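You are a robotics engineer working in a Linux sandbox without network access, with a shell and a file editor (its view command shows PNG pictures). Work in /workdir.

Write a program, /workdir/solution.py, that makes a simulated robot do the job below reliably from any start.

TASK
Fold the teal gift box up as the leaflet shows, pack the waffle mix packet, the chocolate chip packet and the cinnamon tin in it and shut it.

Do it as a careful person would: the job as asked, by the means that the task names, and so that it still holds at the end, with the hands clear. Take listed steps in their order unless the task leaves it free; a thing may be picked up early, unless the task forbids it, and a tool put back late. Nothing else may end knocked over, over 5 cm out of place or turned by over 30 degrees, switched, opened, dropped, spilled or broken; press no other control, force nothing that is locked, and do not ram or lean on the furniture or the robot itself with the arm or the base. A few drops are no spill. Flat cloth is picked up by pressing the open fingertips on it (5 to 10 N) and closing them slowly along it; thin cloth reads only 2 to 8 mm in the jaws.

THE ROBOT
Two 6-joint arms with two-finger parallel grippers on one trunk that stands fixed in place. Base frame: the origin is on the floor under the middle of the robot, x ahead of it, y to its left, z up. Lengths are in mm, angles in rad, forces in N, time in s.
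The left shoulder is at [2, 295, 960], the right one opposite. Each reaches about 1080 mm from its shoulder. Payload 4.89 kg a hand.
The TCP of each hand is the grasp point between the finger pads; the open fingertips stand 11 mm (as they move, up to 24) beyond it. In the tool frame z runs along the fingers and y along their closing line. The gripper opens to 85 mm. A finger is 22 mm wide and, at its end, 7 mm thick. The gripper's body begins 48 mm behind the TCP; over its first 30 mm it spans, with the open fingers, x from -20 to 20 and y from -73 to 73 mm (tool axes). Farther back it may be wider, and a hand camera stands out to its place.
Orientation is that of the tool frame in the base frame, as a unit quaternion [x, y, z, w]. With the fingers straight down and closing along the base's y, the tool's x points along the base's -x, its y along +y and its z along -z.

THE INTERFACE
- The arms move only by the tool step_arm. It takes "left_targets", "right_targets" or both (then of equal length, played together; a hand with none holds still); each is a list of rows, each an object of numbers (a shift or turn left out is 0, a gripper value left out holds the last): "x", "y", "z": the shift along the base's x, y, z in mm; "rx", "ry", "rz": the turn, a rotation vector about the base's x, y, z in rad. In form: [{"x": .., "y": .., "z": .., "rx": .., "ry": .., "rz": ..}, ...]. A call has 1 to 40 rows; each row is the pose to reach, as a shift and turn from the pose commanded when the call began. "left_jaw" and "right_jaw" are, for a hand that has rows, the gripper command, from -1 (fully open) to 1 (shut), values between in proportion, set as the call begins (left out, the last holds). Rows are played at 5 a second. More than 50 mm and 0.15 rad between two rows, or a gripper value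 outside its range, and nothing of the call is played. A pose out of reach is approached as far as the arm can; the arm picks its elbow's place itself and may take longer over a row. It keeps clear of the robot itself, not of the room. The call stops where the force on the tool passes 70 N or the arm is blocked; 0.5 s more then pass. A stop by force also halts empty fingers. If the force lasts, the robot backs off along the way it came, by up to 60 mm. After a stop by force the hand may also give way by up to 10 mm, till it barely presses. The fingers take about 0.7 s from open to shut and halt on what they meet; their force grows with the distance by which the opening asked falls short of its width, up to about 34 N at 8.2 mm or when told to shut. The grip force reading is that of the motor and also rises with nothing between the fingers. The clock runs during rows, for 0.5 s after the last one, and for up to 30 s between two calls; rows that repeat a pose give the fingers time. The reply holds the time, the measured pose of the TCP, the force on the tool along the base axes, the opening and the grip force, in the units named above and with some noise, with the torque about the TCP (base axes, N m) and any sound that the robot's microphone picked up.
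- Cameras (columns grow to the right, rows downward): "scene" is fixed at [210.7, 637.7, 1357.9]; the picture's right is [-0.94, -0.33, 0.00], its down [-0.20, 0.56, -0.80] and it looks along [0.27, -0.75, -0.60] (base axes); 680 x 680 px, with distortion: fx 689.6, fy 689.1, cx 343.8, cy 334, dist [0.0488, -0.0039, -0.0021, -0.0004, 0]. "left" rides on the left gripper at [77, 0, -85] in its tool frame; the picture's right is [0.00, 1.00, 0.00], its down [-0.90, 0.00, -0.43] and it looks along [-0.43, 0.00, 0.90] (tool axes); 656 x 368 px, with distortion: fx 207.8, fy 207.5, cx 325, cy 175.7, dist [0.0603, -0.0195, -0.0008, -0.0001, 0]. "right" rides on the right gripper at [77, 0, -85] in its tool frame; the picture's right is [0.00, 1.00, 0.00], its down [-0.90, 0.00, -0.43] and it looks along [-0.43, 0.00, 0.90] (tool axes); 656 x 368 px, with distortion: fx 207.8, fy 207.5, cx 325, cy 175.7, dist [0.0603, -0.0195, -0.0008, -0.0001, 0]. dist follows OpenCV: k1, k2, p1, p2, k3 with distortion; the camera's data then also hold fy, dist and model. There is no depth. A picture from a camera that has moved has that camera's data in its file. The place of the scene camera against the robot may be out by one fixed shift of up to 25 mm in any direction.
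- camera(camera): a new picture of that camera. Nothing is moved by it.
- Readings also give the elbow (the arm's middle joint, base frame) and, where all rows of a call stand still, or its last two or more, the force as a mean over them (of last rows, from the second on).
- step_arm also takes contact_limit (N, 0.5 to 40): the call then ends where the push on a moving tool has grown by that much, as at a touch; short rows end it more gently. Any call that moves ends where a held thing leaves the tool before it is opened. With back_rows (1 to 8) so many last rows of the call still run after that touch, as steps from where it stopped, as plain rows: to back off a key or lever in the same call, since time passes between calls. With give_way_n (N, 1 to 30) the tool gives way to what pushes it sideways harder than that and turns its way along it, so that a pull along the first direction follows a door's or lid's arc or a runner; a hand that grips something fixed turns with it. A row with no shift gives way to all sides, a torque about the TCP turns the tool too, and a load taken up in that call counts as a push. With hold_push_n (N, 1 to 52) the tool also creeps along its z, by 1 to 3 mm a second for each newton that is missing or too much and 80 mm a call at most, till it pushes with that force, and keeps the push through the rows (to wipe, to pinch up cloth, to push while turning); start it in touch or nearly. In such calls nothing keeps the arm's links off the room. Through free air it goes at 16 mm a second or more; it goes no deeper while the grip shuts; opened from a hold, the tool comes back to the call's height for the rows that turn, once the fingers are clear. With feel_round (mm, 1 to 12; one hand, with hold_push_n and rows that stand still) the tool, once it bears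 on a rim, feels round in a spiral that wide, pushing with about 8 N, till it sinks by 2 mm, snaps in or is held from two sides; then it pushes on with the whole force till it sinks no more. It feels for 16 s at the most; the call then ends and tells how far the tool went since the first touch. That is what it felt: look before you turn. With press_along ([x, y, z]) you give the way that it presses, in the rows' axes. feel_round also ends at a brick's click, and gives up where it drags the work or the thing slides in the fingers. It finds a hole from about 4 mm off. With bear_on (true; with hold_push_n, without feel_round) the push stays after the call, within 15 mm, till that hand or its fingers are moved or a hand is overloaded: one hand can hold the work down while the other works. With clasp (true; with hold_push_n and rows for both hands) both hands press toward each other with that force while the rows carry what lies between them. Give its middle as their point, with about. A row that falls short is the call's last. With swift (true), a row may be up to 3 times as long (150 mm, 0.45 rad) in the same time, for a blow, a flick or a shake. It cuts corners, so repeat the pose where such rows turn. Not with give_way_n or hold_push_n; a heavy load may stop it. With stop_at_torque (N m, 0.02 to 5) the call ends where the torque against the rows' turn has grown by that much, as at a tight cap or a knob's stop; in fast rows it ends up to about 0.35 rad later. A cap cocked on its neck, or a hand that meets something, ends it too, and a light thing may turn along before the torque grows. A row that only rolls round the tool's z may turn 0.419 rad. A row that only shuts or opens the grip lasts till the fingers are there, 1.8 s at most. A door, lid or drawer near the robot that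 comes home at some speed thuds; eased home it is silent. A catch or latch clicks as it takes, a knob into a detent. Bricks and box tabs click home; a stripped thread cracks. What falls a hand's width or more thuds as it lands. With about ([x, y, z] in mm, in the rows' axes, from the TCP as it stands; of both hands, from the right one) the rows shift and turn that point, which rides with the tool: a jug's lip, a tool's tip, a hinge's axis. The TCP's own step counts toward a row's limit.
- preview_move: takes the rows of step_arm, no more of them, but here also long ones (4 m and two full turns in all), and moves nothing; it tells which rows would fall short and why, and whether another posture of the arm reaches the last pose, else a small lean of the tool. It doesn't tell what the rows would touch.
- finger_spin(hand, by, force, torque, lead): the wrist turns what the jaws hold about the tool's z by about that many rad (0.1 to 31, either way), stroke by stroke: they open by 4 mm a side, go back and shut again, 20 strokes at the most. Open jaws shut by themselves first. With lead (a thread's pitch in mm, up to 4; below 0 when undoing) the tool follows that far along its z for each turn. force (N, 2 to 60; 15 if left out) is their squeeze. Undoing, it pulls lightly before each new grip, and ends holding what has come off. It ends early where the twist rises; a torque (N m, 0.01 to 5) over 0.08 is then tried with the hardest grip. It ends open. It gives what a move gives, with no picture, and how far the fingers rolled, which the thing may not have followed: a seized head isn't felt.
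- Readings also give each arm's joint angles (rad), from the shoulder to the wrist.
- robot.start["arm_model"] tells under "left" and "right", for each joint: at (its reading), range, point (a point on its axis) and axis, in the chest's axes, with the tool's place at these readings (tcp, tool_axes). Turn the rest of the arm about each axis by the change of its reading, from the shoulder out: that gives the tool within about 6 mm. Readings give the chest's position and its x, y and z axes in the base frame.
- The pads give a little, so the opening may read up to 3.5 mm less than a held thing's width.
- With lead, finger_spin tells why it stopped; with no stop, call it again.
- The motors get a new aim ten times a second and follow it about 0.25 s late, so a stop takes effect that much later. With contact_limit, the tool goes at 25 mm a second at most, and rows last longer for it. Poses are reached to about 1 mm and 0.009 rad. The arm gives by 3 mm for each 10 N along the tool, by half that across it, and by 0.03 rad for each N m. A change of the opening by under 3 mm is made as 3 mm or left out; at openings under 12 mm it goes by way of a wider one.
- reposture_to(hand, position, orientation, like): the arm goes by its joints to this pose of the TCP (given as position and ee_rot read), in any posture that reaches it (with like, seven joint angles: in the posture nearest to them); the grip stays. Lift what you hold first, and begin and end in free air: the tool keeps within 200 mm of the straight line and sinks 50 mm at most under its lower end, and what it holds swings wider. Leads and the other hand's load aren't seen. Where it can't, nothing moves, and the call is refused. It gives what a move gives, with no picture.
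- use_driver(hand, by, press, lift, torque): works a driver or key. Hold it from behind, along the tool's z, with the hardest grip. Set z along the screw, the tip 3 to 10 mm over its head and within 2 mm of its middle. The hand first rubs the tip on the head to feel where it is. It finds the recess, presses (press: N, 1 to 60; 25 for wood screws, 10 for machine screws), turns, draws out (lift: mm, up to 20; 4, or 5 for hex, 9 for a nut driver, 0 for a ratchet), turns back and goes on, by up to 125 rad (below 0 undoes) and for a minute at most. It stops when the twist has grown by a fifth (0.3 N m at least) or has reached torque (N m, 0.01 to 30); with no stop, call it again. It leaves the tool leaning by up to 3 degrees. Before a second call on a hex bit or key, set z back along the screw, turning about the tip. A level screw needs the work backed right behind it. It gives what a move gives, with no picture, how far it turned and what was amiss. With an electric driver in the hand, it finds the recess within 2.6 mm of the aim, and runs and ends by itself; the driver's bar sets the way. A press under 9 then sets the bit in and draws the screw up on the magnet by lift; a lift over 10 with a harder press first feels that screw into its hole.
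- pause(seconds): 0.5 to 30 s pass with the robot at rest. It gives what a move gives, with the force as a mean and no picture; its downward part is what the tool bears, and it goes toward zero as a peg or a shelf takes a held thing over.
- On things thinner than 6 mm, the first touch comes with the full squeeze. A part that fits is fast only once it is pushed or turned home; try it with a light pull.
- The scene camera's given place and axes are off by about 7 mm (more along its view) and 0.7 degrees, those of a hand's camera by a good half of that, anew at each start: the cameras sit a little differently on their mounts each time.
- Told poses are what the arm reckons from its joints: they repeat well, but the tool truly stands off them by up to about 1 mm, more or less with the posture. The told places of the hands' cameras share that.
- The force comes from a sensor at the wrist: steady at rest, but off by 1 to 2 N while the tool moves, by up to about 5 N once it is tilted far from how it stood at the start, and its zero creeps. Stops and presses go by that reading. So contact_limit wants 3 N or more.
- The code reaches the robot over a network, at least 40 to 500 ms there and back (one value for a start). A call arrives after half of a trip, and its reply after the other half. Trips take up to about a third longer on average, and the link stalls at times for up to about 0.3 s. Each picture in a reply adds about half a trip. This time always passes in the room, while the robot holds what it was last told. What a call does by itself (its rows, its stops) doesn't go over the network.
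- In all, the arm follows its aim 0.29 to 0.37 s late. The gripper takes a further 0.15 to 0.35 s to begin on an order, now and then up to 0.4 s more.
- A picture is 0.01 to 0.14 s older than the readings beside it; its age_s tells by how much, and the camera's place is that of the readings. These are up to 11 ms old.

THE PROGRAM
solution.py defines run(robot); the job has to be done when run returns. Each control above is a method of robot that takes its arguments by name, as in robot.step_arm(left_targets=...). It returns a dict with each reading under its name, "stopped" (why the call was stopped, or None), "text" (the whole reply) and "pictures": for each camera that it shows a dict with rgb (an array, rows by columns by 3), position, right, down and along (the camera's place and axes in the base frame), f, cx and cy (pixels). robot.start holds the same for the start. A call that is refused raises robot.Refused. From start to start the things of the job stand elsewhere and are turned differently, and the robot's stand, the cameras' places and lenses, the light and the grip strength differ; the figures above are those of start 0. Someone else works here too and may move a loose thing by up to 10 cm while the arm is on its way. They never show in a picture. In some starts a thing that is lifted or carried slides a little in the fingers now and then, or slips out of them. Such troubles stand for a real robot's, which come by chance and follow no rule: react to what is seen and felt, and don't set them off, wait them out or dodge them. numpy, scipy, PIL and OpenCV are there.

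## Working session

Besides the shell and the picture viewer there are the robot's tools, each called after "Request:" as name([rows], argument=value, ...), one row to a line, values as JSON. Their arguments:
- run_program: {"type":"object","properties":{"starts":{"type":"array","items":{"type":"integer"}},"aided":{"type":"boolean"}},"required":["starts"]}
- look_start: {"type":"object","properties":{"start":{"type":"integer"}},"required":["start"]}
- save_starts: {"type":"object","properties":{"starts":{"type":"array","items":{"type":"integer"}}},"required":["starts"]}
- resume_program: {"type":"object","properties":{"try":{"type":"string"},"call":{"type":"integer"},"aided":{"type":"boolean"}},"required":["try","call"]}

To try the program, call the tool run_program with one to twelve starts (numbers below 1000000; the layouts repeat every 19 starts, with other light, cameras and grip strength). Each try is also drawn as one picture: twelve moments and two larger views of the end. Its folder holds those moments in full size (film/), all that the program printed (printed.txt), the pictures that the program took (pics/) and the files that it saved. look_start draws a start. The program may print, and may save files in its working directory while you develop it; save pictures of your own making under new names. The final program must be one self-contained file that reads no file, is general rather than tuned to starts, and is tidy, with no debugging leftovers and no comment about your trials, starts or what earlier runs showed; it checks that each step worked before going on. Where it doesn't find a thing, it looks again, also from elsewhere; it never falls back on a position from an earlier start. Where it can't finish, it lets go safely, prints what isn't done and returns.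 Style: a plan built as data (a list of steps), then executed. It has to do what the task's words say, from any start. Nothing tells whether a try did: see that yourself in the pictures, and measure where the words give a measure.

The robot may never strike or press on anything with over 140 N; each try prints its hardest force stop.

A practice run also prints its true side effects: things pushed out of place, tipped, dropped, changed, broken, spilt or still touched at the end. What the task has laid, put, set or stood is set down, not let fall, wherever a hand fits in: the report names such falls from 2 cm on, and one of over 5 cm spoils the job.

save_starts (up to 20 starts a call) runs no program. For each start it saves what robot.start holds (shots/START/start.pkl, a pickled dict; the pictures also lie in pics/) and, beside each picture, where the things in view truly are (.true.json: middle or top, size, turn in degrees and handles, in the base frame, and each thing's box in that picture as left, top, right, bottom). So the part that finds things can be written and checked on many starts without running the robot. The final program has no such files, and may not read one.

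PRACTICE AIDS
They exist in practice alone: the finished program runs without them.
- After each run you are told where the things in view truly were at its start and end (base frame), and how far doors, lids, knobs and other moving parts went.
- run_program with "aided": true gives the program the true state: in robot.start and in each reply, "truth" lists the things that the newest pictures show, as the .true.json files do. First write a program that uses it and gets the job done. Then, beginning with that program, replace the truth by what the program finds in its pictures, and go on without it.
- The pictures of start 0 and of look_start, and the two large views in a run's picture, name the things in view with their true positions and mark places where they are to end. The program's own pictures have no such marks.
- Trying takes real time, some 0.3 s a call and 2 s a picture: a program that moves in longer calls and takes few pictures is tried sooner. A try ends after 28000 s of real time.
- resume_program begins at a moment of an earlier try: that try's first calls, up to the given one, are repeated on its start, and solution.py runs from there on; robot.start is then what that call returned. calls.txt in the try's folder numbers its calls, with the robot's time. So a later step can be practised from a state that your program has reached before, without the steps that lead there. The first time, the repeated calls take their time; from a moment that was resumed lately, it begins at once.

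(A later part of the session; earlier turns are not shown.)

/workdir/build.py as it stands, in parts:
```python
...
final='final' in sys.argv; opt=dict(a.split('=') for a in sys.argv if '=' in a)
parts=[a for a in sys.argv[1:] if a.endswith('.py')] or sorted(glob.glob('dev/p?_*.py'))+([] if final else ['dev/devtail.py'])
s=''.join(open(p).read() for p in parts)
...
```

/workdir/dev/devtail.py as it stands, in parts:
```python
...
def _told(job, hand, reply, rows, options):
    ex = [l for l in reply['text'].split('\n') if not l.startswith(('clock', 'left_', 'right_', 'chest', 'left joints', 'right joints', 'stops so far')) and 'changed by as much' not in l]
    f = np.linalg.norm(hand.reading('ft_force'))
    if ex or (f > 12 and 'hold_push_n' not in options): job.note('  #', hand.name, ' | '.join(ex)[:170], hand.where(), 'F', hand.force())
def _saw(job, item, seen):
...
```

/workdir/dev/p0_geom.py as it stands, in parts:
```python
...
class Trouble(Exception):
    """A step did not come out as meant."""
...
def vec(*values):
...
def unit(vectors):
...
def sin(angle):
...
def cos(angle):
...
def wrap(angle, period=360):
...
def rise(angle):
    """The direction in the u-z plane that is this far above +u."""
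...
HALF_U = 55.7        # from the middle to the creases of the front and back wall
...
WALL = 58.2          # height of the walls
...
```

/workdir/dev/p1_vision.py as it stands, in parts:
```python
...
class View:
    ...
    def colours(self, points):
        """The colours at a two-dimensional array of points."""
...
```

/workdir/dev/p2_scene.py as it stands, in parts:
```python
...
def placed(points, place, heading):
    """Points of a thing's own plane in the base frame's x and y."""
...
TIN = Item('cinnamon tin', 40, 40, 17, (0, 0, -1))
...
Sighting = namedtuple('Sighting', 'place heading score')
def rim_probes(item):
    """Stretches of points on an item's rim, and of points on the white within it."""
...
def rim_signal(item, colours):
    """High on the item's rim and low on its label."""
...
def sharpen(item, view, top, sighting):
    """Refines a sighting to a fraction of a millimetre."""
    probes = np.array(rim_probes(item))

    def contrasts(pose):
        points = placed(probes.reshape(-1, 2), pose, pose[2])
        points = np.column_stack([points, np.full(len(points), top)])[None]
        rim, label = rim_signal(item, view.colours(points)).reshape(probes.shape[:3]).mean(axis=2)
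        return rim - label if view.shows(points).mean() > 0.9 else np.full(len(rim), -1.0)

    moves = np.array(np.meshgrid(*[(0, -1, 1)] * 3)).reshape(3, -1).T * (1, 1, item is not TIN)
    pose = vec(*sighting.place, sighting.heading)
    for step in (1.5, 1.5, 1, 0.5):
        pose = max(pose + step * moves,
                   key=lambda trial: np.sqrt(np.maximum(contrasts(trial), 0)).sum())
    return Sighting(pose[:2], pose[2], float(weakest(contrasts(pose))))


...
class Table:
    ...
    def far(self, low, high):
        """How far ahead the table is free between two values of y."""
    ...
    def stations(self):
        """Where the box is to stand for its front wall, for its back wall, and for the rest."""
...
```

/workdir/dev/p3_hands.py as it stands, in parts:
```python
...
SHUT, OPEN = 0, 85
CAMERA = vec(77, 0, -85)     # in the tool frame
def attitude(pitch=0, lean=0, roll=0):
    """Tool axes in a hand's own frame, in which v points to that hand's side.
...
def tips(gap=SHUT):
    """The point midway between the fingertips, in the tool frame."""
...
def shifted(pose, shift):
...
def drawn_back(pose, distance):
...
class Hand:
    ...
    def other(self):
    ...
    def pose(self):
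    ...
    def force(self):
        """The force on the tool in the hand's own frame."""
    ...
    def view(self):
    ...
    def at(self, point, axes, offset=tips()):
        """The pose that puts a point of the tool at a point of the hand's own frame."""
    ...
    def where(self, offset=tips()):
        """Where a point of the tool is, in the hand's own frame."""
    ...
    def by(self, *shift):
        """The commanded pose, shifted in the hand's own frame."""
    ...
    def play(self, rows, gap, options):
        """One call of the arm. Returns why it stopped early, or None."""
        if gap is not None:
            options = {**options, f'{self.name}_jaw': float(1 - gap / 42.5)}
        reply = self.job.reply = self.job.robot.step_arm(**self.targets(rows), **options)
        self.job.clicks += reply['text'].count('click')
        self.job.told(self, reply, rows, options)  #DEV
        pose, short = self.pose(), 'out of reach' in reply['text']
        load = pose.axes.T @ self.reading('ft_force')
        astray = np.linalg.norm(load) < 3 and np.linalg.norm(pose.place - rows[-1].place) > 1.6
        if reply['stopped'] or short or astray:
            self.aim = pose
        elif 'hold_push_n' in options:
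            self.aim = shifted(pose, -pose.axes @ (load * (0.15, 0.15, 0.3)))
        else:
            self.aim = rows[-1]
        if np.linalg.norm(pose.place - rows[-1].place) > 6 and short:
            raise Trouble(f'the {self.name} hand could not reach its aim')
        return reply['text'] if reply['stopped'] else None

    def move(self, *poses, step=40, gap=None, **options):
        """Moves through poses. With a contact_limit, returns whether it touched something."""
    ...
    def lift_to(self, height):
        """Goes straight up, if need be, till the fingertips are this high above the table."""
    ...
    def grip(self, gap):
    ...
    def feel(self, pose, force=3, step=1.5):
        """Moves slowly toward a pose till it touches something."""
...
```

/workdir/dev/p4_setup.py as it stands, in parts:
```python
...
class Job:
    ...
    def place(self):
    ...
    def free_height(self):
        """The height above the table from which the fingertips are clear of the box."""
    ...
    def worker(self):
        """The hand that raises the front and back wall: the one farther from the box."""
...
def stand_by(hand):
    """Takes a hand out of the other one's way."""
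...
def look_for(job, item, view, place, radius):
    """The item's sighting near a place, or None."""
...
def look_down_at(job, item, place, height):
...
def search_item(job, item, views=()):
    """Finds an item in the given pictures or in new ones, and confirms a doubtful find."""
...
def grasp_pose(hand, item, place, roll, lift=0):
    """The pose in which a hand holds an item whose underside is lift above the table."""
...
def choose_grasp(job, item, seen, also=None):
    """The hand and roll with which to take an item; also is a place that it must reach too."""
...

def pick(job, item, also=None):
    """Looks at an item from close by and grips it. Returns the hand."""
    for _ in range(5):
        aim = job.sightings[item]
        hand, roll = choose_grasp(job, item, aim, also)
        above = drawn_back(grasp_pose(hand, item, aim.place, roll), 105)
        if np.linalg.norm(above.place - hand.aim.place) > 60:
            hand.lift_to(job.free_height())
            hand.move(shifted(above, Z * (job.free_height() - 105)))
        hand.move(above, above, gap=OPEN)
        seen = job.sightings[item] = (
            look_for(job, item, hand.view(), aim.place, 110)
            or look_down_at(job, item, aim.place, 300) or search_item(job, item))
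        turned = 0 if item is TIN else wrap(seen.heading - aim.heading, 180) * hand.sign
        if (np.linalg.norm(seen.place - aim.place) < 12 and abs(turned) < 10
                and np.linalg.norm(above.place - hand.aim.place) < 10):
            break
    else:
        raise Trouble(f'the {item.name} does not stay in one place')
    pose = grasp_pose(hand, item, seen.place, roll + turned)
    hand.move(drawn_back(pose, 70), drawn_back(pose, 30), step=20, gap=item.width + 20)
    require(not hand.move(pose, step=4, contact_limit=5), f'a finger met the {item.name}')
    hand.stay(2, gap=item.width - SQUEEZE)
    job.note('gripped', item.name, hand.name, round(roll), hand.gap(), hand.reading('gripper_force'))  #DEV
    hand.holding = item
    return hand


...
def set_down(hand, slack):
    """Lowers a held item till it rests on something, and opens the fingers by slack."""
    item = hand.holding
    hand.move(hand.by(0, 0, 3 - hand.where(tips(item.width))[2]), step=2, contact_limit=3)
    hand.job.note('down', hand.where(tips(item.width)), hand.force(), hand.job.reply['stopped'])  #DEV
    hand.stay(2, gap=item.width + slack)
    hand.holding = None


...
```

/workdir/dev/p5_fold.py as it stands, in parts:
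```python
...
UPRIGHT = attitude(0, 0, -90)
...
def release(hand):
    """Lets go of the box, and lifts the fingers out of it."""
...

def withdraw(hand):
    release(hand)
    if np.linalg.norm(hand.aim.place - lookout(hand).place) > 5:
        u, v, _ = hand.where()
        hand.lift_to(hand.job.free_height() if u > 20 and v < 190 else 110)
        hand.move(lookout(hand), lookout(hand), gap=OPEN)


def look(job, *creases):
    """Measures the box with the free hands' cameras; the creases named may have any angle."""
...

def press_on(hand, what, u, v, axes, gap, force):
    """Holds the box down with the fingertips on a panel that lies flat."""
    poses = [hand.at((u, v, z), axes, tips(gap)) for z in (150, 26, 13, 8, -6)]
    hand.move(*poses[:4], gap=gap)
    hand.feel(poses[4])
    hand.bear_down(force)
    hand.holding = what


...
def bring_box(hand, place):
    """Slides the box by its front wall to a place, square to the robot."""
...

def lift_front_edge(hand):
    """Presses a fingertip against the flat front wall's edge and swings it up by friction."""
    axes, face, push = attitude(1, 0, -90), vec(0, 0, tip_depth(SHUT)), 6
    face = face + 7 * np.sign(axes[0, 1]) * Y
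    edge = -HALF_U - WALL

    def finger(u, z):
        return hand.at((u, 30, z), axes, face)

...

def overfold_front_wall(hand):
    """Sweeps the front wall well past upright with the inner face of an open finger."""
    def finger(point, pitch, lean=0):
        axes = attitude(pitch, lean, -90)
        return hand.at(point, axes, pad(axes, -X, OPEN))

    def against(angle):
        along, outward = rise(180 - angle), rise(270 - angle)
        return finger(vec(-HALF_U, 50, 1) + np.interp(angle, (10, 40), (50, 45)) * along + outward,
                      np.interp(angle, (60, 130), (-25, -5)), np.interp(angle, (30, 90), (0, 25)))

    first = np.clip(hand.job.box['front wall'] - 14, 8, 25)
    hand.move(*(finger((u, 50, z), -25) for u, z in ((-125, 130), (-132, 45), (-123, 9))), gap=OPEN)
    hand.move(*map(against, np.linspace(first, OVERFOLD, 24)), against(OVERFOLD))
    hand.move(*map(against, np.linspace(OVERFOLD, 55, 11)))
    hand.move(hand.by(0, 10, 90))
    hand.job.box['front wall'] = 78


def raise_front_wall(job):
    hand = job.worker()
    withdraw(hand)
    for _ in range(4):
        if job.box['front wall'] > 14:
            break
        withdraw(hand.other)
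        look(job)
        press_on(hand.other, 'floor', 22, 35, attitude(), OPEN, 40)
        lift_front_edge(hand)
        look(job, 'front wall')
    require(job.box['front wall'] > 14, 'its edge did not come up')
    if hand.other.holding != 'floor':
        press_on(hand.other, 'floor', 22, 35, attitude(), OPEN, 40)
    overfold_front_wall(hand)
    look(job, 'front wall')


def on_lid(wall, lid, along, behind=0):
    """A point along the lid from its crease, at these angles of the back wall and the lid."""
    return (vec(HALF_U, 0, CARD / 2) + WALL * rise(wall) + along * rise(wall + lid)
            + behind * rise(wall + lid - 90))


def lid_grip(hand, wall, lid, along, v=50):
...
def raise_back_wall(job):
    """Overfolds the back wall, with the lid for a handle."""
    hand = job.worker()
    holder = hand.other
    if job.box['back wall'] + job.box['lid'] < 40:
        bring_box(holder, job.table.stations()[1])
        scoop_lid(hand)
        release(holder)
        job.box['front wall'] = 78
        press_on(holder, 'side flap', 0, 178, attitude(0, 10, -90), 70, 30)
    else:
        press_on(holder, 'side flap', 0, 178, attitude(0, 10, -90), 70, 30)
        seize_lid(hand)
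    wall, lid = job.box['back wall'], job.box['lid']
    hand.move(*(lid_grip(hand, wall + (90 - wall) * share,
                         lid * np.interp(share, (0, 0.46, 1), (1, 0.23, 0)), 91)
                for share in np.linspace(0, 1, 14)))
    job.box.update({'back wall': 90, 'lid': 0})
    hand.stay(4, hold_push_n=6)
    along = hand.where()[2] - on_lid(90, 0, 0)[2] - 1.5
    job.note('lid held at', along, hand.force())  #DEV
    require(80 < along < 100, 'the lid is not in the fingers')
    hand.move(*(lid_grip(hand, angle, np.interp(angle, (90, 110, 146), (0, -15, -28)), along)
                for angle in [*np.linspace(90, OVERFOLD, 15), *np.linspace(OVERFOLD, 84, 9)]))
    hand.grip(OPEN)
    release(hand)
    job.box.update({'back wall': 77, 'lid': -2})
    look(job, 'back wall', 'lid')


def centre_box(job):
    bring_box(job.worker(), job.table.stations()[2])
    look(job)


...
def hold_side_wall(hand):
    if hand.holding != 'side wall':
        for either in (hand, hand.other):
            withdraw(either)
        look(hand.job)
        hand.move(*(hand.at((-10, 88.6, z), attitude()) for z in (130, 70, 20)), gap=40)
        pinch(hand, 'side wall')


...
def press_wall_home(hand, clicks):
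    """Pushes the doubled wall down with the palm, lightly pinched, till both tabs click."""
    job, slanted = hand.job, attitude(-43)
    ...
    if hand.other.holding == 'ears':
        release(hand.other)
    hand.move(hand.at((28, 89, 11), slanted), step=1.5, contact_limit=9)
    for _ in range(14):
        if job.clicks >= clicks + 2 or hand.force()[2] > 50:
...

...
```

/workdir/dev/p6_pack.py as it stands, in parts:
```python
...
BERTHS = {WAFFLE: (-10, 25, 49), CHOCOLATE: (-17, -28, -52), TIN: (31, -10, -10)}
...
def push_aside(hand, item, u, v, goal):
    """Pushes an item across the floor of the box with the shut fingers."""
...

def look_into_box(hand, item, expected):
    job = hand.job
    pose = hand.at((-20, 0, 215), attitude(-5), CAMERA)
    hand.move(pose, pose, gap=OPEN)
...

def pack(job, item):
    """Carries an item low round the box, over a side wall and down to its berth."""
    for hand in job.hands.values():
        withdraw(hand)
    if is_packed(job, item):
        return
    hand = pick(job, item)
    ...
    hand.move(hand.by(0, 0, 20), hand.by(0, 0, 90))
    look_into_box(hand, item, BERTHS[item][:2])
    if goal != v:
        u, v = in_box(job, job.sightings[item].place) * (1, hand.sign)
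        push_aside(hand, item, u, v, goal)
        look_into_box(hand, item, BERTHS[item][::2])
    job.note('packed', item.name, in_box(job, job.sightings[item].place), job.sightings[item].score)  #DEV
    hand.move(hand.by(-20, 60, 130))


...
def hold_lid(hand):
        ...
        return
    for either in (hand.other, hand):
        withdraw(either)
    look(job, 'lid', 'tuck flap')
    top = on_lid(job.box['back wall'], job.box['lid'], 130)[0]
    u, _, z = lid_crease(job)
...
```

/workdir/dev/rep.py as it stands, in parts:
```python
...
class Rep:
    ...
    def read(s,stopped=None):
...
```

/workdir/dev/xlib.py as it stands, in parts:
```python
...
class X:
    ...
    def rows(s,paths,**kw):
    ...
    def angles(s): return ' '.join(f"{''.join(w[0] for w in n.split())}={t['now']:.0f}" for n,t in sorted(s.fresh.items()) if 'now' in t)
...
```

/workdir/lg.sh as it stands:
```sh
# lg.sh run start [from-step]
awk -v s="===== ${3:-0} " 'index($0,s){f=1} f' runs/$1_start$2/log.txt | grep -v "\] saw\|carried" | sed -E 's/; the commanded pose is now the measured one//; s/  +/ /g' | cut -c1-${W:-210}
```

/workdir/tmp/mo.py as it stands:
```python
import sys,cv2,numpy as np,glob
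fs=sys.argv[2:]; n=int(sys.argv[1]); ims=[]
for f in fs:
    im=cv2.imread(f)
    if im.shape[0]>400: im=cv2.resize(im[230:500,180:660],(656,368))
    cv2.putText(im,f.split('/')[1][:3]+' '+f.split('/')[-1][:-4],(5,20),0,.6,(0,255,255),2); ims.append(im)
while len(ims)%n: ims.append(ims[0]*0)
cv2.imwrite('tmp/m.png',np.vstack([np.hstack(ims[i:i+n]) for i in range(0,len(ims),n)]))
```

View /workdir/tmp/m.png

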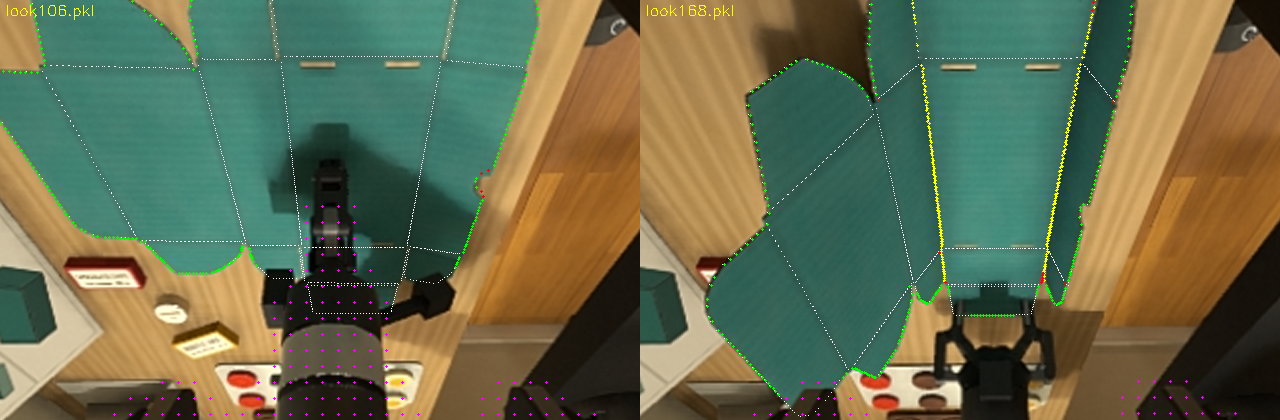

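```bash
cd /workdir; python3 - <<'EOF'
p='dev/p5_fold.py'; s=open(p).read()
a=s.index("def lift_front_edge(hand):"); b=s.index("def overfold_front_wall(hand):")
s=s[:a]+'''def springs_back_to(angle):
    """About where a crease comes to rest after it was bent this far."""
    return max(0, 0.6 * (angle - 14))


def lift_front_edge(hand):
    """Presses a fingertip against the front wall's edge and swings it up by friction."""
    box, axes, push = hand.job.box, attitude(1, 0, -90), 6
    face, first = tips() + 7 * np.sign(axes[0, 1]) * Y, box['front wall']
    edge = -HALF_U - WALL * cos(first)

    def finger(u, z):
        return hand.at((u, 30, z), axes, face)

    def swing(angles):
        """Follows the edge round the crease, and returns how much push is then missing."""
        hand.move(*(finger(u + WALL * (cos(first) - cos(angle)),
                           z + WALL * (sin(angle) - sin(first))) for angle in angles))
        return push - (idle - hand.force()) @ rise(-angles[-1])

    hand.move(*(finger(edge - 11, z) for z in (150, 26, 11, 5)), gap=SHUT)
    hand.feel(finger(edge - 11, -5))
    z, idle = hand.where(face)[2], hand.force() * X
    hand.feel(finger(edge + 7, z), 4, 1.2)
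    u = hand.where(face)[0] + 1.5
    for _ in range(8):
        missing = swing([first] * 3)
        if missing < 1:
            break
        u += min(1.7, missing / 3 + 0.3)
    hand.job.note('edge', u - edge, hand.where(face), idle, hand.force())  #DEV
    for angle in np.arange(first, 46, 12):
        missing = swing(angle + vec(3, 6, 9, 12, 12))
        hand.job.note('  lift', angle + 12, missing, hand.force())  #DEV
        box['front wall'] = max(first, springs_back_to(angle + (12 if missing < 4 else 3)))
        if missing >= 4:
            break
        u += np.clip(missing / 3, -1, 1)
    hand.move(hand.by(-20, 0, 25), hand.by(-20, 30, 90))


'''+s[b:]
a=s.index("def raise_front_wall(job):"); b=s.index("def on_lid(")
s=s[:a]+'''def raise_front_wall(job):
    hand = job.worker()
    for _ in range(4):
        release(hand.other)
        look(job)
        press_on(hand.other, 'floor', 22, 35, attitude(), OPEN, 40)
        if job.box['front wall'] < 14:
            lift_front_edge(hand)
        if job.box['front wall'] >= 14:
            overfold_front_wall(hand)
            return look(job, 'front wall')
    raise Trouble('its edge did not come up')


'''+s[b:]
s=s.replace('''        withdraw(hand)
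        if hand.other.holding != 'side flap':
            withdraw(hand.other)
        look(hand.job)
''','''        look_unheld(hand.job)
''')
s=s.replace('''        for either in (hand, hand.other):
            withdraw(either)
        look(hand.job)
''','''        look_unheld(hand.job)
''')
s=s.replace('''def press_on(''','''def look_unheld(job, *creases):
    for hand in job.hands.values():
        withdraw(hand)
    look(job, *creases)


def press_on(''')
s=s.replace('''        release(hand.other)
        look(job)
        press_on(hand.other, 'floor\'''','''        look_unheld(job)
        press_on(hand.other, 'floor\'''')
a=s.index("    hand.move(*(lid_grip(hand, angle, np.interp(angle, (90, 110, 146)"); b=s.index("    hand.grip(OPEN)\n    release(hand)")
s=s[:a]+'''    hand.move(*(lid_grip(hand, *angles, along) for angles in np.linspace((90, -5), (153, -33), 15)))
    job.peek('over', hand)  #DEV
    hand.move(*(lid_grip(hand, *angles, along) for angles in np.linspace((153, -33), (80, 22), 12)))
    job.peek('fwd', hand)  #DEV
    hand.move(lid_grip(hand, 82, 3, along), step=10)
'''+s[b:]
s=s.replace("job.box.update({'back wall': 77, 'lid': -2})","job.box.update({'back wall': 75, 'lid': 0})")
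s=s.replace('''    bring_box(job.worker(), job.table.stations()[2])
    look(job)''','''    bring_box(job.worker(), job.table.stations()[2])
    look(job)''')
open(p,'w').write(s)
p='dev/p6_pack.py'; s=open(p).read()
s=s.replace('''    for either in (hand.other, hand):
        withdraw(either)
    look(job, 'lid', 'tuck flap')
''','''    look_unheld(job, 'lid', 'tuck flap')
''')
s=s.replace('''    for hand in job.hands.values():
        withdraw(hand)
    look(job, 'lid')
''','''    look_unheld(job, 'lid')
''')
open(p,'w').write(s)
EOF
python3 build.py resume=runs/042_start37/state4_134.pkl; tail -3 runs/042_start37/calls.txt
```

```text
1995 lines
172 345.0 s step_arm
173 345.9 s step_arm
174 347.9 s step_arm
```

Request:
resume_program(try="042_start37", call=134, aided=true)

```text
start 37: the program ran to its end; ended at 610 s after 193 calls; force stops 1, the hardest at 90 N; side effects: gift front is still touched; gift flap is still touched; picture: runs/043_start37/film.png
truly, at the start (base frame, mm): teal gift box middle [509.0, -94.0, 741.0], turned -128.0 degrees; waffle mix packet middle [658.0, 281.0, 749.0], turned -154.0 degrees; teal gift box inside top [512.0, -96.0, 742.0], turned -128.0 degrees; chocolate chip packet middle [710.0, -125.0, 750.0], turned -103.0 degrees; cinnamon tin middle [616.0, -247.0, 750.0], turned 129.0 degrees; teal gift box left front ear middle [514.0, 47.0, 741.0], turned to -0.0 degrees (shut 90.0, open 0.0); teal gift box left inner wall middle [622.0, 49.0, 741.0], turned to 0.0 degrees (shut 90.0, open 0.0); teal gift box left wall top middle [603.0, 25.0, 741.0], turned to 0.0 degrees (shut 90.0, open 0.0); teal gift box left outer wall middle [583.0, 1.0, 741.0], turned to 0.0 degrees (shut 90.0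, open 0.0); teal gift box right lid wing middle [578.0, -281.0, 741.0], turned to 0.0 degrees (shut 90.0, open 0.0); teal gift box front wall middle [443.0, -41.0, 741.0], turned to -0.0 degrees (shut 90.0, open 0.0); teal gift box left back ear middle [644.0, -57.0, 741.0], turned to 0.0 degrees (shut 90.0, open 0.0); teal gift box tuck flap middle [705.0, -248.0, 741.0], turned to 0.0 degrees (shut 90.0, open 0.0); teal gift box lid middle [641.0, -198.0, 741.0], turned to -0.0 degrees (shut 90.0, open 0.0); sausage patty middle [547.0, 391.0, 753.0], turned -87.0 degrees; teal gift box right back ear middle [504.0, -234.0, 741.0], turned to 0.0 degrees (shut 90.0, open 0.0)
truly, at the end (base frame, mm): teal gift box middle [535.0, 0.0, 741.0], turned -89.0 degrees; waffle mix packet middle [535.0, 23.0, 751.0], turned 179.0 degrees; teal gift box inside top [539.0, 0.0, 742.0], turned -89.0 degrees; chocolate chip packet middle [725.0, 140.0, 748.0], turned 180.0 degrees; cinnamon tin middle [677.0, 206.0, 748.0], turned -171.0 degrees; teal gift box front wall middle [479.0, 0.0, 770.0], turned to 91.3 degrees (shut 90.0, open 0.0); teal gift box lid middle [555.0, 1.0, 842.0], turned to 37.3 degrees (shut 90.0, open 0.0); teal gift box tuck flap middle [503.0, 0.0, 904.0], turned to 3.5 degrees (shut 90.0, open 0.0); teal gift box right wall top middle [536.0, -88.0, 799.0], turned to 85.4 degrees (shut 90.0, open 0.0); teal gift box right front ear middle [505.0, -89.0, 768.0], turned to 89.5 degrees (shut 90.0, open 0.0); teal gift box right inner wall middle [535.0, -85.0, 771.0], turned to 93.9 degrees (shut 90.0, open 0.0); teal gift box right outer wall middle [536.0, -91.0, 770.0], turned to 89.6 degrees (shut 90.0, open 0.0); teal gift box left wall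 top middle [534.0, 89.0, 799.0], turned to 89.4 degrees (shut 90.0, open 0.0); teal gift box left front ear middle [503.0, 89.0, 768.0], turned to 89.5 degrees (shut 90.0, open 0.0); teal gift box right lid wing middle [555.0, -104.0, 843.0], turned to -0.4 degrees (shut 90.0, open 0.0); teal gift box back wall middle [590.0, 1.0, 770.0], turned to 91.3 degrees (shut 90.0, open 0.0)
truly, parts that move: teal gift box left front ear turns from 90 (shut) to 0 (open) degrees: -0 at the start, -15.8 to 166.2 on the way, 89.5 at the end; teal gift box left inner wall turns from 90 (shut) to 0 (open) degrees: 0 at the start, 0 to 107.1 on the way, 91 at the end; teal gift box left wall top turns from 90 (shut) to 0 (open) degrees: 0 at the start, -0.4 to 103.7 on the way, 89.4 at the end; teal gift box left outer wall turns from 90 (shut) to 0 (open) degrees: 0 at the start, -3.8 to 90.5 on the way, 89.6 at the end; teal gift box right lid wing turns from 90 (shut) to 0 (open) degrees: 0 at the start, -0.4 to 0 on the way, -0.4 at the end; teal gift box front wall turns from 90 (shut) to 0 (open) degrees: -0 at the start, -0 to 146.3 on the way, 91.3 at the end; teal gift box left back ear turns from 90 (shut) to 0 (open) degrees: 0 at the start, -10.8 to 160.3 on the way, 89.5 at the end; teal gift box tuck flap turns from 90 (shut) to 0 (open) degrees: 0 at the start, -2.6 to 3.9 on the way, 3.5 at the end
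pack the waffle mix packet: the left hand met something
```

```bash
cd /workdir; sh lg.sh 043 37 4 | sed -E 's/ n=[0-9]+//'
```

```text
[134] ===== 4 raise the back wall t 275 real 0
[139] LOOK left right [450.7 21.5 -1. ] err [-1.3 1.5 -0. ] 0.97 fw=75 lfe=-2 rfe=-2(-5)
[142] pinched front wall 1.9 36.4 [0.4 0.1 1.1]
[161] lid held at 88.6 [2.6 1. 4.9]
[162] # right [-42.1 50.2 109.4] F [-2.8 4.2 13.5]
[164] peek over [-1. -1. 0.] lid=-26 lbe=-11 [-2.8 4.2 13.5]
[167] peek fwd [ 0. -1. 0.] bw=80 lid=21 [0.2 4.5 7.1]
[174] LOOK right [444.5 18.8 -0.3] err [-0.5 -0.2 -0.3] 0.96 fw=75 bw=74 lid=3? lfe=-3 rfe=-3?
[174] ===== 5 bring the box between the hands t 343 real 176
[175] # left stopped in row 3 (left hand): the held thing left the tool [ -0.5 177.6 75.8] F [-0.8 0.4 -0.5]
[180] LOOK left right [444.1 20. -0.3] err [-0.9 1. -0.3] 0.96 fw=75? bw=74? lid=3 lfe=-5 rfe=-4
[183] pinched front wall 1.9 36.8 [-0.1 -0.4 1.2]
[187] LOOK left [479.9 1.4 -0.1] err [-1.1 2.4 -0.1] 0.99 fw=90 bw=72 lid=3 lfe=-5 rfe=-4
[187] ===== 6 fold the left back ear in t 359 real 203
[194] LOOK left [479.6 2. -0. ] err [-1.4 2. -0. ] 0.98 fw=84 bw=68 lfe=-5 lbe=85 rfe=-4 rbe=-3
[194] ===== 7 fold the left front ear in t 374 real 256
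[201] LOOK left [479.5 3. -0.1] err [-1.5 2. -0.1] 0.98 fw=84 bw=69 lfe=88 lbe=85 rfe=-4 rbe=-3
[201] ===== 8 fold the right back ear in t 389 real 307
[206] LOOK left right [479.7 2.3 -0.1] err [-1.3 1.3 -0.1] 0.97 fw=76? bw=68? lfe=88 lbe=84 rfe=-5 rbe=-4
[209] pinched front wall 1.9 36.0 [0.1 1. 0.7]
[216] LOOK right [478.2 1.9 -0.3] err [-0.8 0.9 -0.3] 0.97 fw=84 bw=66 lfe=88 lbe=84 rfe=-5 rbe=87
[216] ===== 9 fold the right front ear in t 416 real 370
[223] LOOK right [477.2 1.7 -0.3] err [-0.8 0.7 -0.3] 0.97 fw=84 bw=66 lfe=88 lbe=84 rfe=85 rbe=87
[223] ===== 10 fold and lock the right wall t 431 real 416
[240] ears pressed [-0.6 88.5 46.3]
[255] # right [28. 88.5 15.5] F [ 1.7 1.9 12.5]
[256] # right [28.1 88.4 15.1] F [ 1.6 2.3 16.5]
[257] # right [28. 88.4 14.7] F [ 1.7 2.3 20.3]
[258] # right heard: click, click [27.9 88.4 14.5] F [ 2.2 2.4 23.2]
[258] home 2 [27.9 88.4 14.5] [ 2.2 2.4 23.2]
[259] # right [27.9 88.4 14.5] F [ 1.9 2. 13.7]
[266] LOOK left right [476.6 3. -0.1] err [-0.4 1. -0.1] 0.97 fw=87? bw=88? lid=-4 lfe=87 lbe=84 rfe=85(90) rbe=87 row=88 rwt=88 riw=90
[266] ===== 11 fold and lock the left wall t 505 real 575
[268] LOOK left right [476.7 2.9 -0.1] err [-0.3 0.9 -0.1] 0.97 fw=87? bw=89? lid=-4 lfe=87 lbe=84 rfe=85(90) rbe=87 row=88 rwt=88 riw=90
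[270] pinched side wall 6.5 42.2 [-0.2 0.2 0.8]
[282] # left stopped in row 7 (left hand): the held thing left the tool [21.2 86.6 25.3] F [ 0.2 1.2 -0.3]
[288] # left [26.9 89.2 26.6] F [-2.6 3.1 11.9]
[289] # left [26.9 89.2 26.5] F [-2.7 3.3 13.7]
[290] # left [27.2 89. 26.3] F [-2.6 4.5 18.8]
[291] # left [27.2 89. 26.2] F [-3.1 4.1 21.4]
[292] # left [27.3 89. 26.1] F [-3.3 4.7 28.1]
[293] # left [27.3 88.9 25.9] F [-3.1 5. 28.5]
[294] # left [27.1 88.9 25.8] F [-3.7 5.3 30.1]
[295] # left [27.1 88.7 25.5] F [-3.1 5.5 36.3]
[296] # left heard: click, click [27.5 88.6 25. ] F [-3.9 5.8 39.4]
[296] home 2 [27.5 88.6 25. ] [-3.9 5.8 39.4]
[297] # left [27.6 88.6 24.9] F [-3.4 5.1 30.7]
[301] LOOK left [479.7 4.7 -1.2] err [-1.3 0.7 -0.2] 0.98 fw=89 bw=89 lid=-4 lfe=87? lbe=84? low=89? lwt=90? liw=90 rfe=85(90) rbe=87 row=87(90) rwt=88 riw=91(94)
[301] ===== 12 pack the waffle mix packet t 561 real 716
[313] gripped waffle mix packet left 26 43.7 11.7
[317] LOOK right [480.3 5.1 -1.2] err [-0.7 1.1 -0.2] 0.88 fw=89 bw=90 lid=-5 lfe=87(90) lbe=84(90) low=88 lwt=90 liw=90 rfe=84? rbe=87? row=88? rwt=88? riw=91?
[322] down [-8.9 25.3 9.4] [-0.1 0.6 -0.1] stopped in row 5 (left hand): the force on the tool changed by as much as was asked; the commanded pose now lies on the row's line, as far along as the tool got
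[327] # left stopped in row 4 (left hand): the force on the tool passed its limit at 90 N (the readings are from after the stop) [ 5.8 -18.4 59.9] F [0.8 1.2 3.1]
[327] TROUBLE the left hand met something pack:1702 > push_aside:1658 > move:862
```

```bash
cd /workdir; python3 - <<'EOF'
p='dev/p6_pack.py'; s=open(p).read()
s=s.replace("pose = hand.at((-20, 0, 215), attitude(-5), CAMERA)","pose = hand.at((-14, 0, 100), attitude(-2))")
s=s.replace("    hand.move(hand.by(-20, 60, 130))\n","    hand.move(hand.by(-10, 0, 150))\n")
open(p,'w').write(s)
p='dev/p3_hands.py'; s=open(p).read()
s=s.replace('''        if reply['stopped'] or short or astray:
            self.aim = pose
''','''        if reply['stopped'] and "row's line" in reply['text']:
            way = unit(rows[-1].place - self.aim.place)
            self.aim = shifted(self.aim, way * (way @ (pose.place - self.aim.place)))
        elif reply['stopped'] or short or astray:
            self.aim = pose
''')
open(p,'w').write(s)
p='dev/devtail.py'; s=open(p).read()
s=s.replace("if ex or (f > 12 and 'hold_push_n' not in options)","if ex or (f > 12 and 'hold_push_n' not in options and len(rows) > 1)")
open(p,'w').write(s)
p='dev/p4_setup.py'; s=open(p).read()
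s=s.replace("hand.force(), hand.job.reply['stopped'])","hand.force(), bool(hand.job.reply['stopped']))")
open(p,'w').write(s)
p='dev/p5_fold.py'; s=open(p).read()
s=s.replace("    job.peek('over', hand)  #DEV\n","").replace("    job.peek('fwd', hand)  #DEV\n","")
open(p,'w').write(s)
EOF
python3 build.py resume=runs/043_start37/state12_301.pkl
```

```text
1996 lines
```

Request:
resume_program(try="043_start37", call=301, aided=true)

```text
start 37: the program ran to its end; ended at 725 s after 98 calls; force stops 0; side effects: none; picture: runs/044_start37/film.png
truly, at the start (base frame, mm): teal gift box middle [509.0, -94.0, 741.0], turned -128.0 degrees; waffle mix packet middle [658.0, 281.0, 749.0], turned -154.0 degrees; teal gift box inside top [512.0, -96.0, 742.0], turned -128.0 degrees; chocolate chip packet middle [710.0, -125.0, 750.0], turned -103.0 degrees; cinnamon tin middle [616.0, -247.0, 750.0], turned 129.0 degrees; teal gift box left front ear middle [514.0, 47.0, 741.0], turned to -0.0 degrees (shut 90.0, open 0.0); teal gift box left inner wall middle [622.0, 49.0, 741.0], turned to 0.0 degrees (shut 90.0, open 0.0); teal gift box left wall top middle [603.0, 25.0, 741.0], turned to 0.0 degrees (shut 90.0, open 0.0); teal gift box left outer wall middle [583.0, 1.0, 741.0], turned to 0.0 degrees (shut 90.0, open 0.0); teal gift box right lid wing middle [578.0, -281.0, 741.0], turned to 0.0 degrees (shut 90.0, open 0.0); teal gift box front wall middle [443.0, -41.0, 741.0], turned to -0.0 degrees (shut 90.0, open 0.0); teal gift box left back ear middle [644.0, -57.0, 741.0], turned to 0.0 degrees (shut 90.0, open 0.0); teal gift box tuck flap middle [705.0, -248.0, 741.0], turned to 0.0 degrees (shut 90.0, open 0.0); teal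 gift box lid middle [641.0, -198.0, 741.0], turned to -0.0 degrees (shut 90.0, open 0.0); sausage patty middle [547.0, 391.0, 753.0], turned -87.0 degrees; teal gift box right back ear middle [504.0, -234.0, 741.0], turned to 0.0 degrees (shut 90.0, open 0.0)
truly, at the end (base frame, mm): teal gift box middle [481.0, 4.0, 741.0], turned -91.0 degrees; waffle mix packet middle [472.0, 55.0, 751.0], turned 179.0 degrees; teal gift box inside top [485.0, 4.0, 742.0], turned -91.0 degrees; chocolate chip packet middle [464.0, -48.0, 750.0], turned -179.0 degrees; cinnamon tin middle [677.0, 206.0, 748.0], turned -171.0 degrees; teal gift box left lid wing middle [543.0, 107.0, 855.0], turned to -0.4 degrees (shut 90.0, open 0.0); teal gift box tuck flap middle [546.0, 3.0, 934.0], turned to 0.0 degrees (shut 90.0, open 0.0); teal gift box lid middle [541.0, 3.0, 854.0], turned to -2.5 degrees (shut 90.0, open 0.0); gift box leaflet middle [873.0, 46.0, 873.0], turned -93.0 degrees; teal gift box left wall top middle [483.0, 93.0, 799.0], turned to 89.4 degrees (shut 90.0, open 0.0); teal gift box left back ear middle [514.0, 92.0, 769.0], turned to 89.5 degrees (shut 90.0, open 0.0); teal gift box left outer wall middle [483.0, 95.0, 770.0], turned to 89.6 degrees (shut 90.0, open 0.0); teal gift box left inner wall middle [483.0, 90.0, 771.0], turned to 90.9 degrees (shut 90.0, open 0.0); teal gift box back wall middle [537.0, 3.0, 770.0], turned to 89.1 degrees (shut 90.0, open 0.0); tomato slice middle [630.0, 391.0, 752.0], turned -87.0 degrees; teal gift box right lid wing middle [539.0, -101.0, 855.0], turned to -0.4 degrees (shut 90.0, open 0.0)
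truly, parts that move: teal gift box left front ear turns from 90 (shut) to 0 (open) degrees: -0 at the start, -4.6 to 166.2 on the way, 89.5 at the end; teal gift box left inner wall turns from 90 (shut) to 0 (open) degrees: 0 at the start, 0 to 107.1 on the way, 90.9 at the end; teal gift box left wall top turns from 90 (shut) to 0 (open) degrees: 0 at the start, -0.4 to 103.7 on the way, 89.4 at the end; teal gift box left outer wall turns from 90 (shut) to 0 (open) degrees: 0 at the start, -3.8 to 90.5 on the way, 89.6 at the end; teal gift box right lid wing turns from 90 (shut) to 0 (open) degrees: 0 at the start, -0.4 to 0 on the way, -0.4 at the end; teal gift box front wall turns from 90 (shut) to 0 (open) degrees: -0 at the start, -0 to 95 on the way, 89.2 at the end; teal gift box left back ear turns from 90 (shut) to 0 (open) degrees: 0 at the start, -10.8 to 160.3 on the way, 89.5 at the end; teal gift box tuck flap turns from 90 (shut) to 0 (open) degrees: 0 at the start, -2.6 to 3.9 on the way, 0 at the end
pack the cinnamon tin: the cinnamon tin does not stay in one place
```

```bash
cd /workdir; sed -E 's/ n=[0-9]+//; s/ (l|r)(fe|be|ow|wt|iw)=[-0-9]+(\?|\([0-9]+\))?//g; s/  +/ /g' runs/044_start37/log.txt | cut -c1-170 | grep -v carried; ls runs/044_start37/pics | tail -12 | tr '\n' ' '
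```

```text
[301] ===== 12 pack the waffle mix packet t 561 real 0
[310] saw waff [655.5 280.5] 27 score 0.72 err [-2.5 -0.5] 1 tilt 0
[313] gripped waffle mix packet left 26 43.7 10.9
[317] LOOK right [480.4 5.2 -1.2] err [-0.6 1.2 -0.2] 0.86 fw=89 bw=90 lid=-5?
[322] down [-10.2 25.1 9.6] [0.2 1.3 0.5] True
[326] saw waff [472.4 31.4] -2 score 0.44 err [1.4 1.4] 0 tilt 0
[332] saw waff [472.9 54.9] 0 score 0.35 err [ 0.9 -0.1] 2 tilt 0
[332] packed waffle mix packet [-10. 49.] 0
[333] ===== 13 pack the chocolate chip packet t 618 real 77
[339] saw choc [722.5 141. ] 0 score 0.52 err [-2.5 1. ] 0 tilt 0
[342] gripped chocolate chip packet left 0 36.0 16.7
[346] LOOK right [480.3 5. -1.1] err [-0.7 1. -0.1] 0.91 fw=89 bw=90 lid=-5
[351] down [-17.5 -27.9 8.8] [-0.1 0.7 0.5] True
[355] saw choc [449.7 17.3] 166 score 0.23 err [-14.3 40.3] -12 tilt 0
[361] saw choc [502.7 -90.7] 136 score 0.30 err [ 38.7 -42.7] -46 tilt 0
[361] packed chocolate chip packet [-17. -52.] 0
[362] ===== 14 pack the cinnamon tin t 672 real 140
[368] saw cinn [674.5 209.5] 0 score 0.31 err [-2.5 3.5] -9 tilt 0
[371] saw cinn [676. 207.5] 0 score 0.86 err [-1. 1.5] -9 tilt 0
[375] saw cinn [675. 209.] 0 score 0.35 err [-2. 3.] -9 tilt 0
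[378] saw cinn [676. 208.] 0 score 0.99 err [-1. 2.] -9 tilt 0
[382] saw cinn [675. 208.5] 0 score 0.35 err [-2. 2.5] -9 tilt 0
[385] saw cinn [676. 207.5] 0 score 1.00 err [-1. 1.5] -9 tilt 0
[389] saw cinn [674.5 207.5] 0 score 0.35 err [-2.5 1.5] -9 tilt 0
[392] saw cinn [676. 207.] 0 score 1.04 err [-1. 1.] -9 tilt 0
[396] saw cinn [674. 209.5] 0 score 0.32 err [-3. 3.5] -9 tilt 0
[399] saw cinn [676. 207.5] 0 score 0.96 err [-1. 1.5] -9 tilt 0
[399] TROUBLE the cinnamon tin does not stay in one place pack:1681 > pick:1127
432_left.json 432_left.png 435_left.json 435_left.png 439_left.json 439_left.png 442_left.json 442_left.png 447_left.json 447_left.png 450_left.json 450_left.png 
```

```bash
cd /workdir; ls runs/044_start37/pics/*.png | tail -16 | xargs -n1 basename | tr '\n' ' '; cd /workdir; P=runs/044_start37/pics; python3 tmp/mo.py 2 $(ls $P/*_left.png | tail -12 | head -4)
```

```text
373_left.png 380_left.png 387_left.png 394_right.png 404_left.png 410_left.png 417_left.png 421_left.png 425_left.png 428_left.png 432_left.png 435_left.png 439_left.png 442_left.png 447_left.png 450_left.png 
```

View /workdir/tmp/m.png

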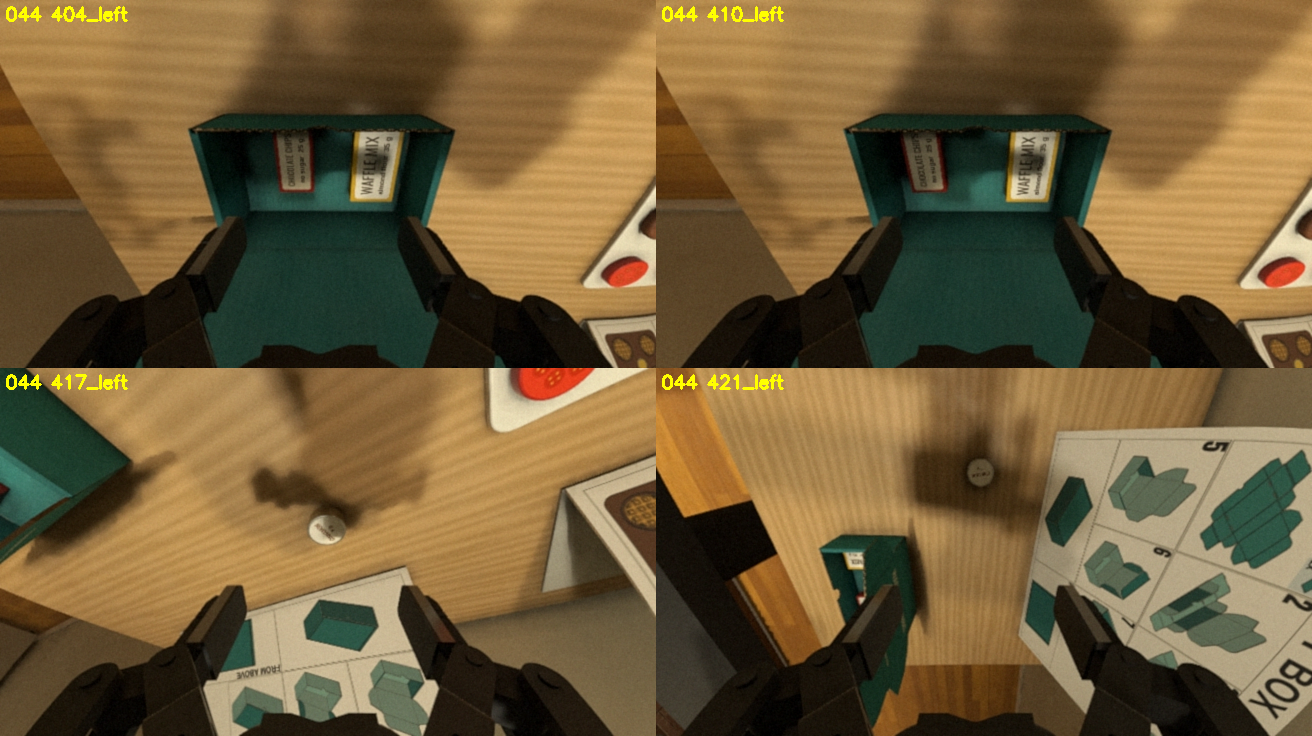

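```bash
cd /workdir; python3 - <<'EOF'
p='dev/p2_scene.py'; s=open(p).read()
s=s.replace('''    probes = np.array(rim_probes(item))

    def contrasts(pose):
        points = placed(probes.reshape(-1, 2), pose, pose[2])
        points = np.column_stack([points, np.full(len(points), top)])[None]
''','''    probes = np.array(rim_probes(item))
    heights = np.full(probes.shape[:3], top)
    if item is TIN:     # its white side shows too, so the near rim is probed at its foot
        heights[0] -= item.height * (probes[0] @ (view.place()[0][:2] - sighting.place) > 0)

    def contrasts(pose):
        points = np.column_stack([placed(probes.reshape(-1, 2), pose, pose[2]), heights.ravel()])
''').replace("rim_signal(item, view.colours(points)).reshape","rim_signal(item, view.colours(points[None])).reshape")
s=s.replace("heights = np.full(probes.shape[:3], top)","heights = np.full(probes.shape[:3], float(top))")
open(p,'w').write(s)
p='dev/p4_setup.py'; s=open(p).read()
a=s.index("def pick(job, item, also=None):"); b=s.index("    hand.move(drawn_back(pose, 70)")
s=s[:a]+'''def hover(hand, pose):
    """Brings the open hand to a place from which it sees what it will grip in a pose."""
    above, height = drawn_back(pose, 105), hand.job.free_height()
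    stand_by(hand.other)
    if np.linalg.norm(above.place - hand.aim.place) > 30:
        hand.lift_to(height)
        hand.move(shifted(above, Z * (height - 105)))
    hand.move(above, above, gap=OPEN)


def pick(job, item, also=None):
    """Looks at an item from close by and grips it. Returns the hand."""
    for _ in range(5):
        aim = job.sightings[item]
        hand, roll = choose_grasp(job, item, aim, also)
        hover(hand, grasp_pose(hand, item, aim.place, roll))
        seen = job.sightings[item] = (
            look_for(job, item, hand.view(), aim.place, 110)
            or look_down_at(job, item, aim.place, 300) or search_item(job, item))
        turned = 0 if item is TIN else wrap(seen.heading - aim.heading, 180) * hand.sign
        if np.linalg.norm(seen.place - aim.place) < 12 and abs(turned) < 10:
            break
    else:
        raise Trouble(f'the {item.name} does not stay in one place')
    pose = grasp_pose(hand, item, seen.place, roll + turned)
    hover(hand, pose)
'''+s[b:]
open(p,'w').write(s)
p='dev/p6_pack.py'; s=open(p).read()
a=s.index("def look_into_box("); b=s.index("def pack(")
s=s[:a]+'''def look_into_box(hand, item):
    """Finds an item that was set down in the box; if it doesn't show, its berth is taken."""
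    job, pose = hand.job, hand.at((-5, 45, 345), UPRIGHT, CAMERA)
    hand.move(hand.by(-10, 0, 150), pose, pose, gap=OPEN)
    berth = placed([BERTHS[item][::2]], job.place(), job.box['heading'])[0]
    job.sightings[item] = (look_for(job, item, hand.view(), berth, 90)
                           or Sighting(berth, job.box['heading'], 0))


'''+s[b:]
a=s.index("    look_into_box(hand, item, BERTHS[item][:2])"); b=s.index("    job.note('packed'")
s=s[:a]+'''    if goal != v:
        push_aside(hand, item, u, v, goal)
    look_into_box(hand, item)
'''+s[b:]
s=s.replace("    hand.move(hand.by(-10, 0, 150))\n\n\n# ----","\n\n# ----")
open(p,'w').write(s)
EOF
grep -n "by(-10, 0, 150)" dev/p6_pack.py; python3 build.py resume=runs/044_start37/state14_362.pkl; grep -c . runs/044_start37/calls.txt; sed -n '361,363p' runs/044_start37/calls.txt; grep "===== 14" runs/044_start37/log.txt
```

```text
40:    hand.move(hand.by(-10, 0, 150), pose, pose, gap=OPEN)
2001 lines
399
361 669.9 s camera
362 671.8 s step_arm
363 675.4 s step_arm
[362] ===== 14 pack the cinnamon tin t 672 real 140
```

Request:
resume_program(try="044_start37", call=362, aided=true)

```text
start 37: the program ran to its end; ended at 835 s after 84 calls; force stops 0; side effects: gift right dust is still touched; gift right side is still touched; gift right roll is still touched; picture: runs/045_start37/film.png
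truly, at the start (base frame, mm): teal gift box middle [509.0, -94.0, 741.0], turned -128.0 degrees; waffle mix packet middle [658.0, 281.0, 749.0], turned -154.0 degrees; teal gift box inside top [512.0, -96.0, 742.0], turned -128.0 degrees; chocolate chip packet middle [710.0, -125.0, 750.0], turned -103.0 degrees; cinnamon tin middle [616.0, -247.0, 750.0], turned 129.0 degrees; teal gift box left front ear middle [514.0, 47.0, 741.0], turned to -0.0 degrees (shut 90.0, open 0.0); teal gift box left inner wall middle [622.0, 49.0, 741.0], turned to 0.0 degrees (shut 90.0, open 0.0); teal gift box left wall top middle [603.0, 25.0, 741.0], turned to 0.0 degrees (shut 90.0, open 0.0); teal gift box left outer wall middle [583.0, 1.0, 741.0], turned to 0.0 degrees (shut 90.0, open 0.0); teal gift box right lid wing middle [578.0, -281.0, 741.0], turned to 0.0 degrees (shut 90.0, open 0.0); teal gift box front wall middle [443.0, -41.0, 741.0], turned to -0.0 degrees (shut 90.0, open 0.0); teal gift box left back ear middle [644.0, -57.0, 741.0], turned to 0.0 degrees (shut 90.0, open 0.0); teal gift box tuck flap middle [705.0, -248.0, 741.0], turned to 0.0 degrees (shut 90.0, open 0.0); teal gift box lid middle [641.0, -198.0, 741.0], turned to -0.0 degrees (shut 90.0, open 0.0); sausage patty middle [547.0, 391.0, 753.0], turned -87.0 degrees; teal gift box right back ear middle [504.0, -234.0, 741.0], turned to 0.0 degrees (shut 90.0, open 0.0)
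truly, at the end (base frame, mm): teal gift box middle [481.0, 4.0, 741.0], turned -91.0 degrees; chocolate chip packet middle [461.0, -49.0, 750.0], turned -178.0 degrees; teal gift box right lid wing middle [475.0, -79.0, 814.0], turned to 89.6 degrees (shut 90.0, open 0.0); teal gift box right wall top middle [479.0, -84.0, 799.0], turned to 85.4 degrees (shut 90.0, open 0.0); teal gift box right outer wall middle [479.0, -87.0, 770.0], turned to 90.4 degrees (shut 90.0, open 0.0); teal gift box lid middle [492.0, 4.0, 831.0], turned to 53.4 degrees (shut 90.0, open 0.0); teal gift box tuck flap middle [422.0, 6.0, 855.0], turned to 51.2 degrees (shut 90.0, open 0.0); teal gift box front wall middle [426.0, 5.0, 770.0], turned to 90.7 degrees (shut 90.0, open 0.0); teal gift box left lid wing middle [480.0, 87.0, 814.0], turned to 87.9 degrees (shut 90.0, open 0.0); teal gift box left wall top middle [484.0, 93.0, 799.0], turned to 89.3 degrees (shut 90.0, open 0.0); teal gift box left outer wall middle [484.0, 95.0, 770.0], turned to 89.6 degrees (shut 90.0, open 0.0); cheese square middle [464.0, 391.0, 751.0], turned -87.0 degrees; sausage patty middle [547.0, 391.0, 753.0], turned -87.0 degrees; egg round middle [381.0, 391.0, 753.0], turned -87.0 degrees; tomato slice middle [630.0, 391.0, 752.0], turned -87.0 degrees; filling platter middle [506.0, 432.0, 743.0], turned -90.0 degrees
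truly, parts that move: teal gift box left front ear turns from 90 (shut) to 0 (open) degrees: -0 at the start, -0 to -0 on the way, -0 at the end; teal gift box left inner wall turns from 90 (shut) to 0 (open) degrees: 0 at the start, 0 to 91 on the way, 90.8 at the end; teal gift box left wall top turns from 90 (shut) to 0 (open) degrees: 0 at the start, 0 to 89.5 on the way, 89.3 at the end; teal gift box left outer wall turns from 90 (shut) to 0 (open) degrees: 0 at the start, 0 to 89.6 on the way, 89.6 at the end; teal gift box right lid wing turns from 90 (shut) to 0 (open) degrees: 0 at the start, -0.4 to 164 on the way, 89.6 at the end; teal gift box front wall turns from 90 (shut) to 0 (open) degrees: -0 at the start, -0 to 91.3 on the way, 90.7 at the end; teal gift box left back ear turns from 90 (shut) to 0 (open) degrees: 0 at the start, 0 to 89.5 on the way, 89.5 at the end; teal gift box tuck flap turns from 90 (shut) to 0 (open) degrees: 0 at the start, -1.7 to 107.8 on the way, 51.2 at the end
shut the lid: the check afterwards failed
```

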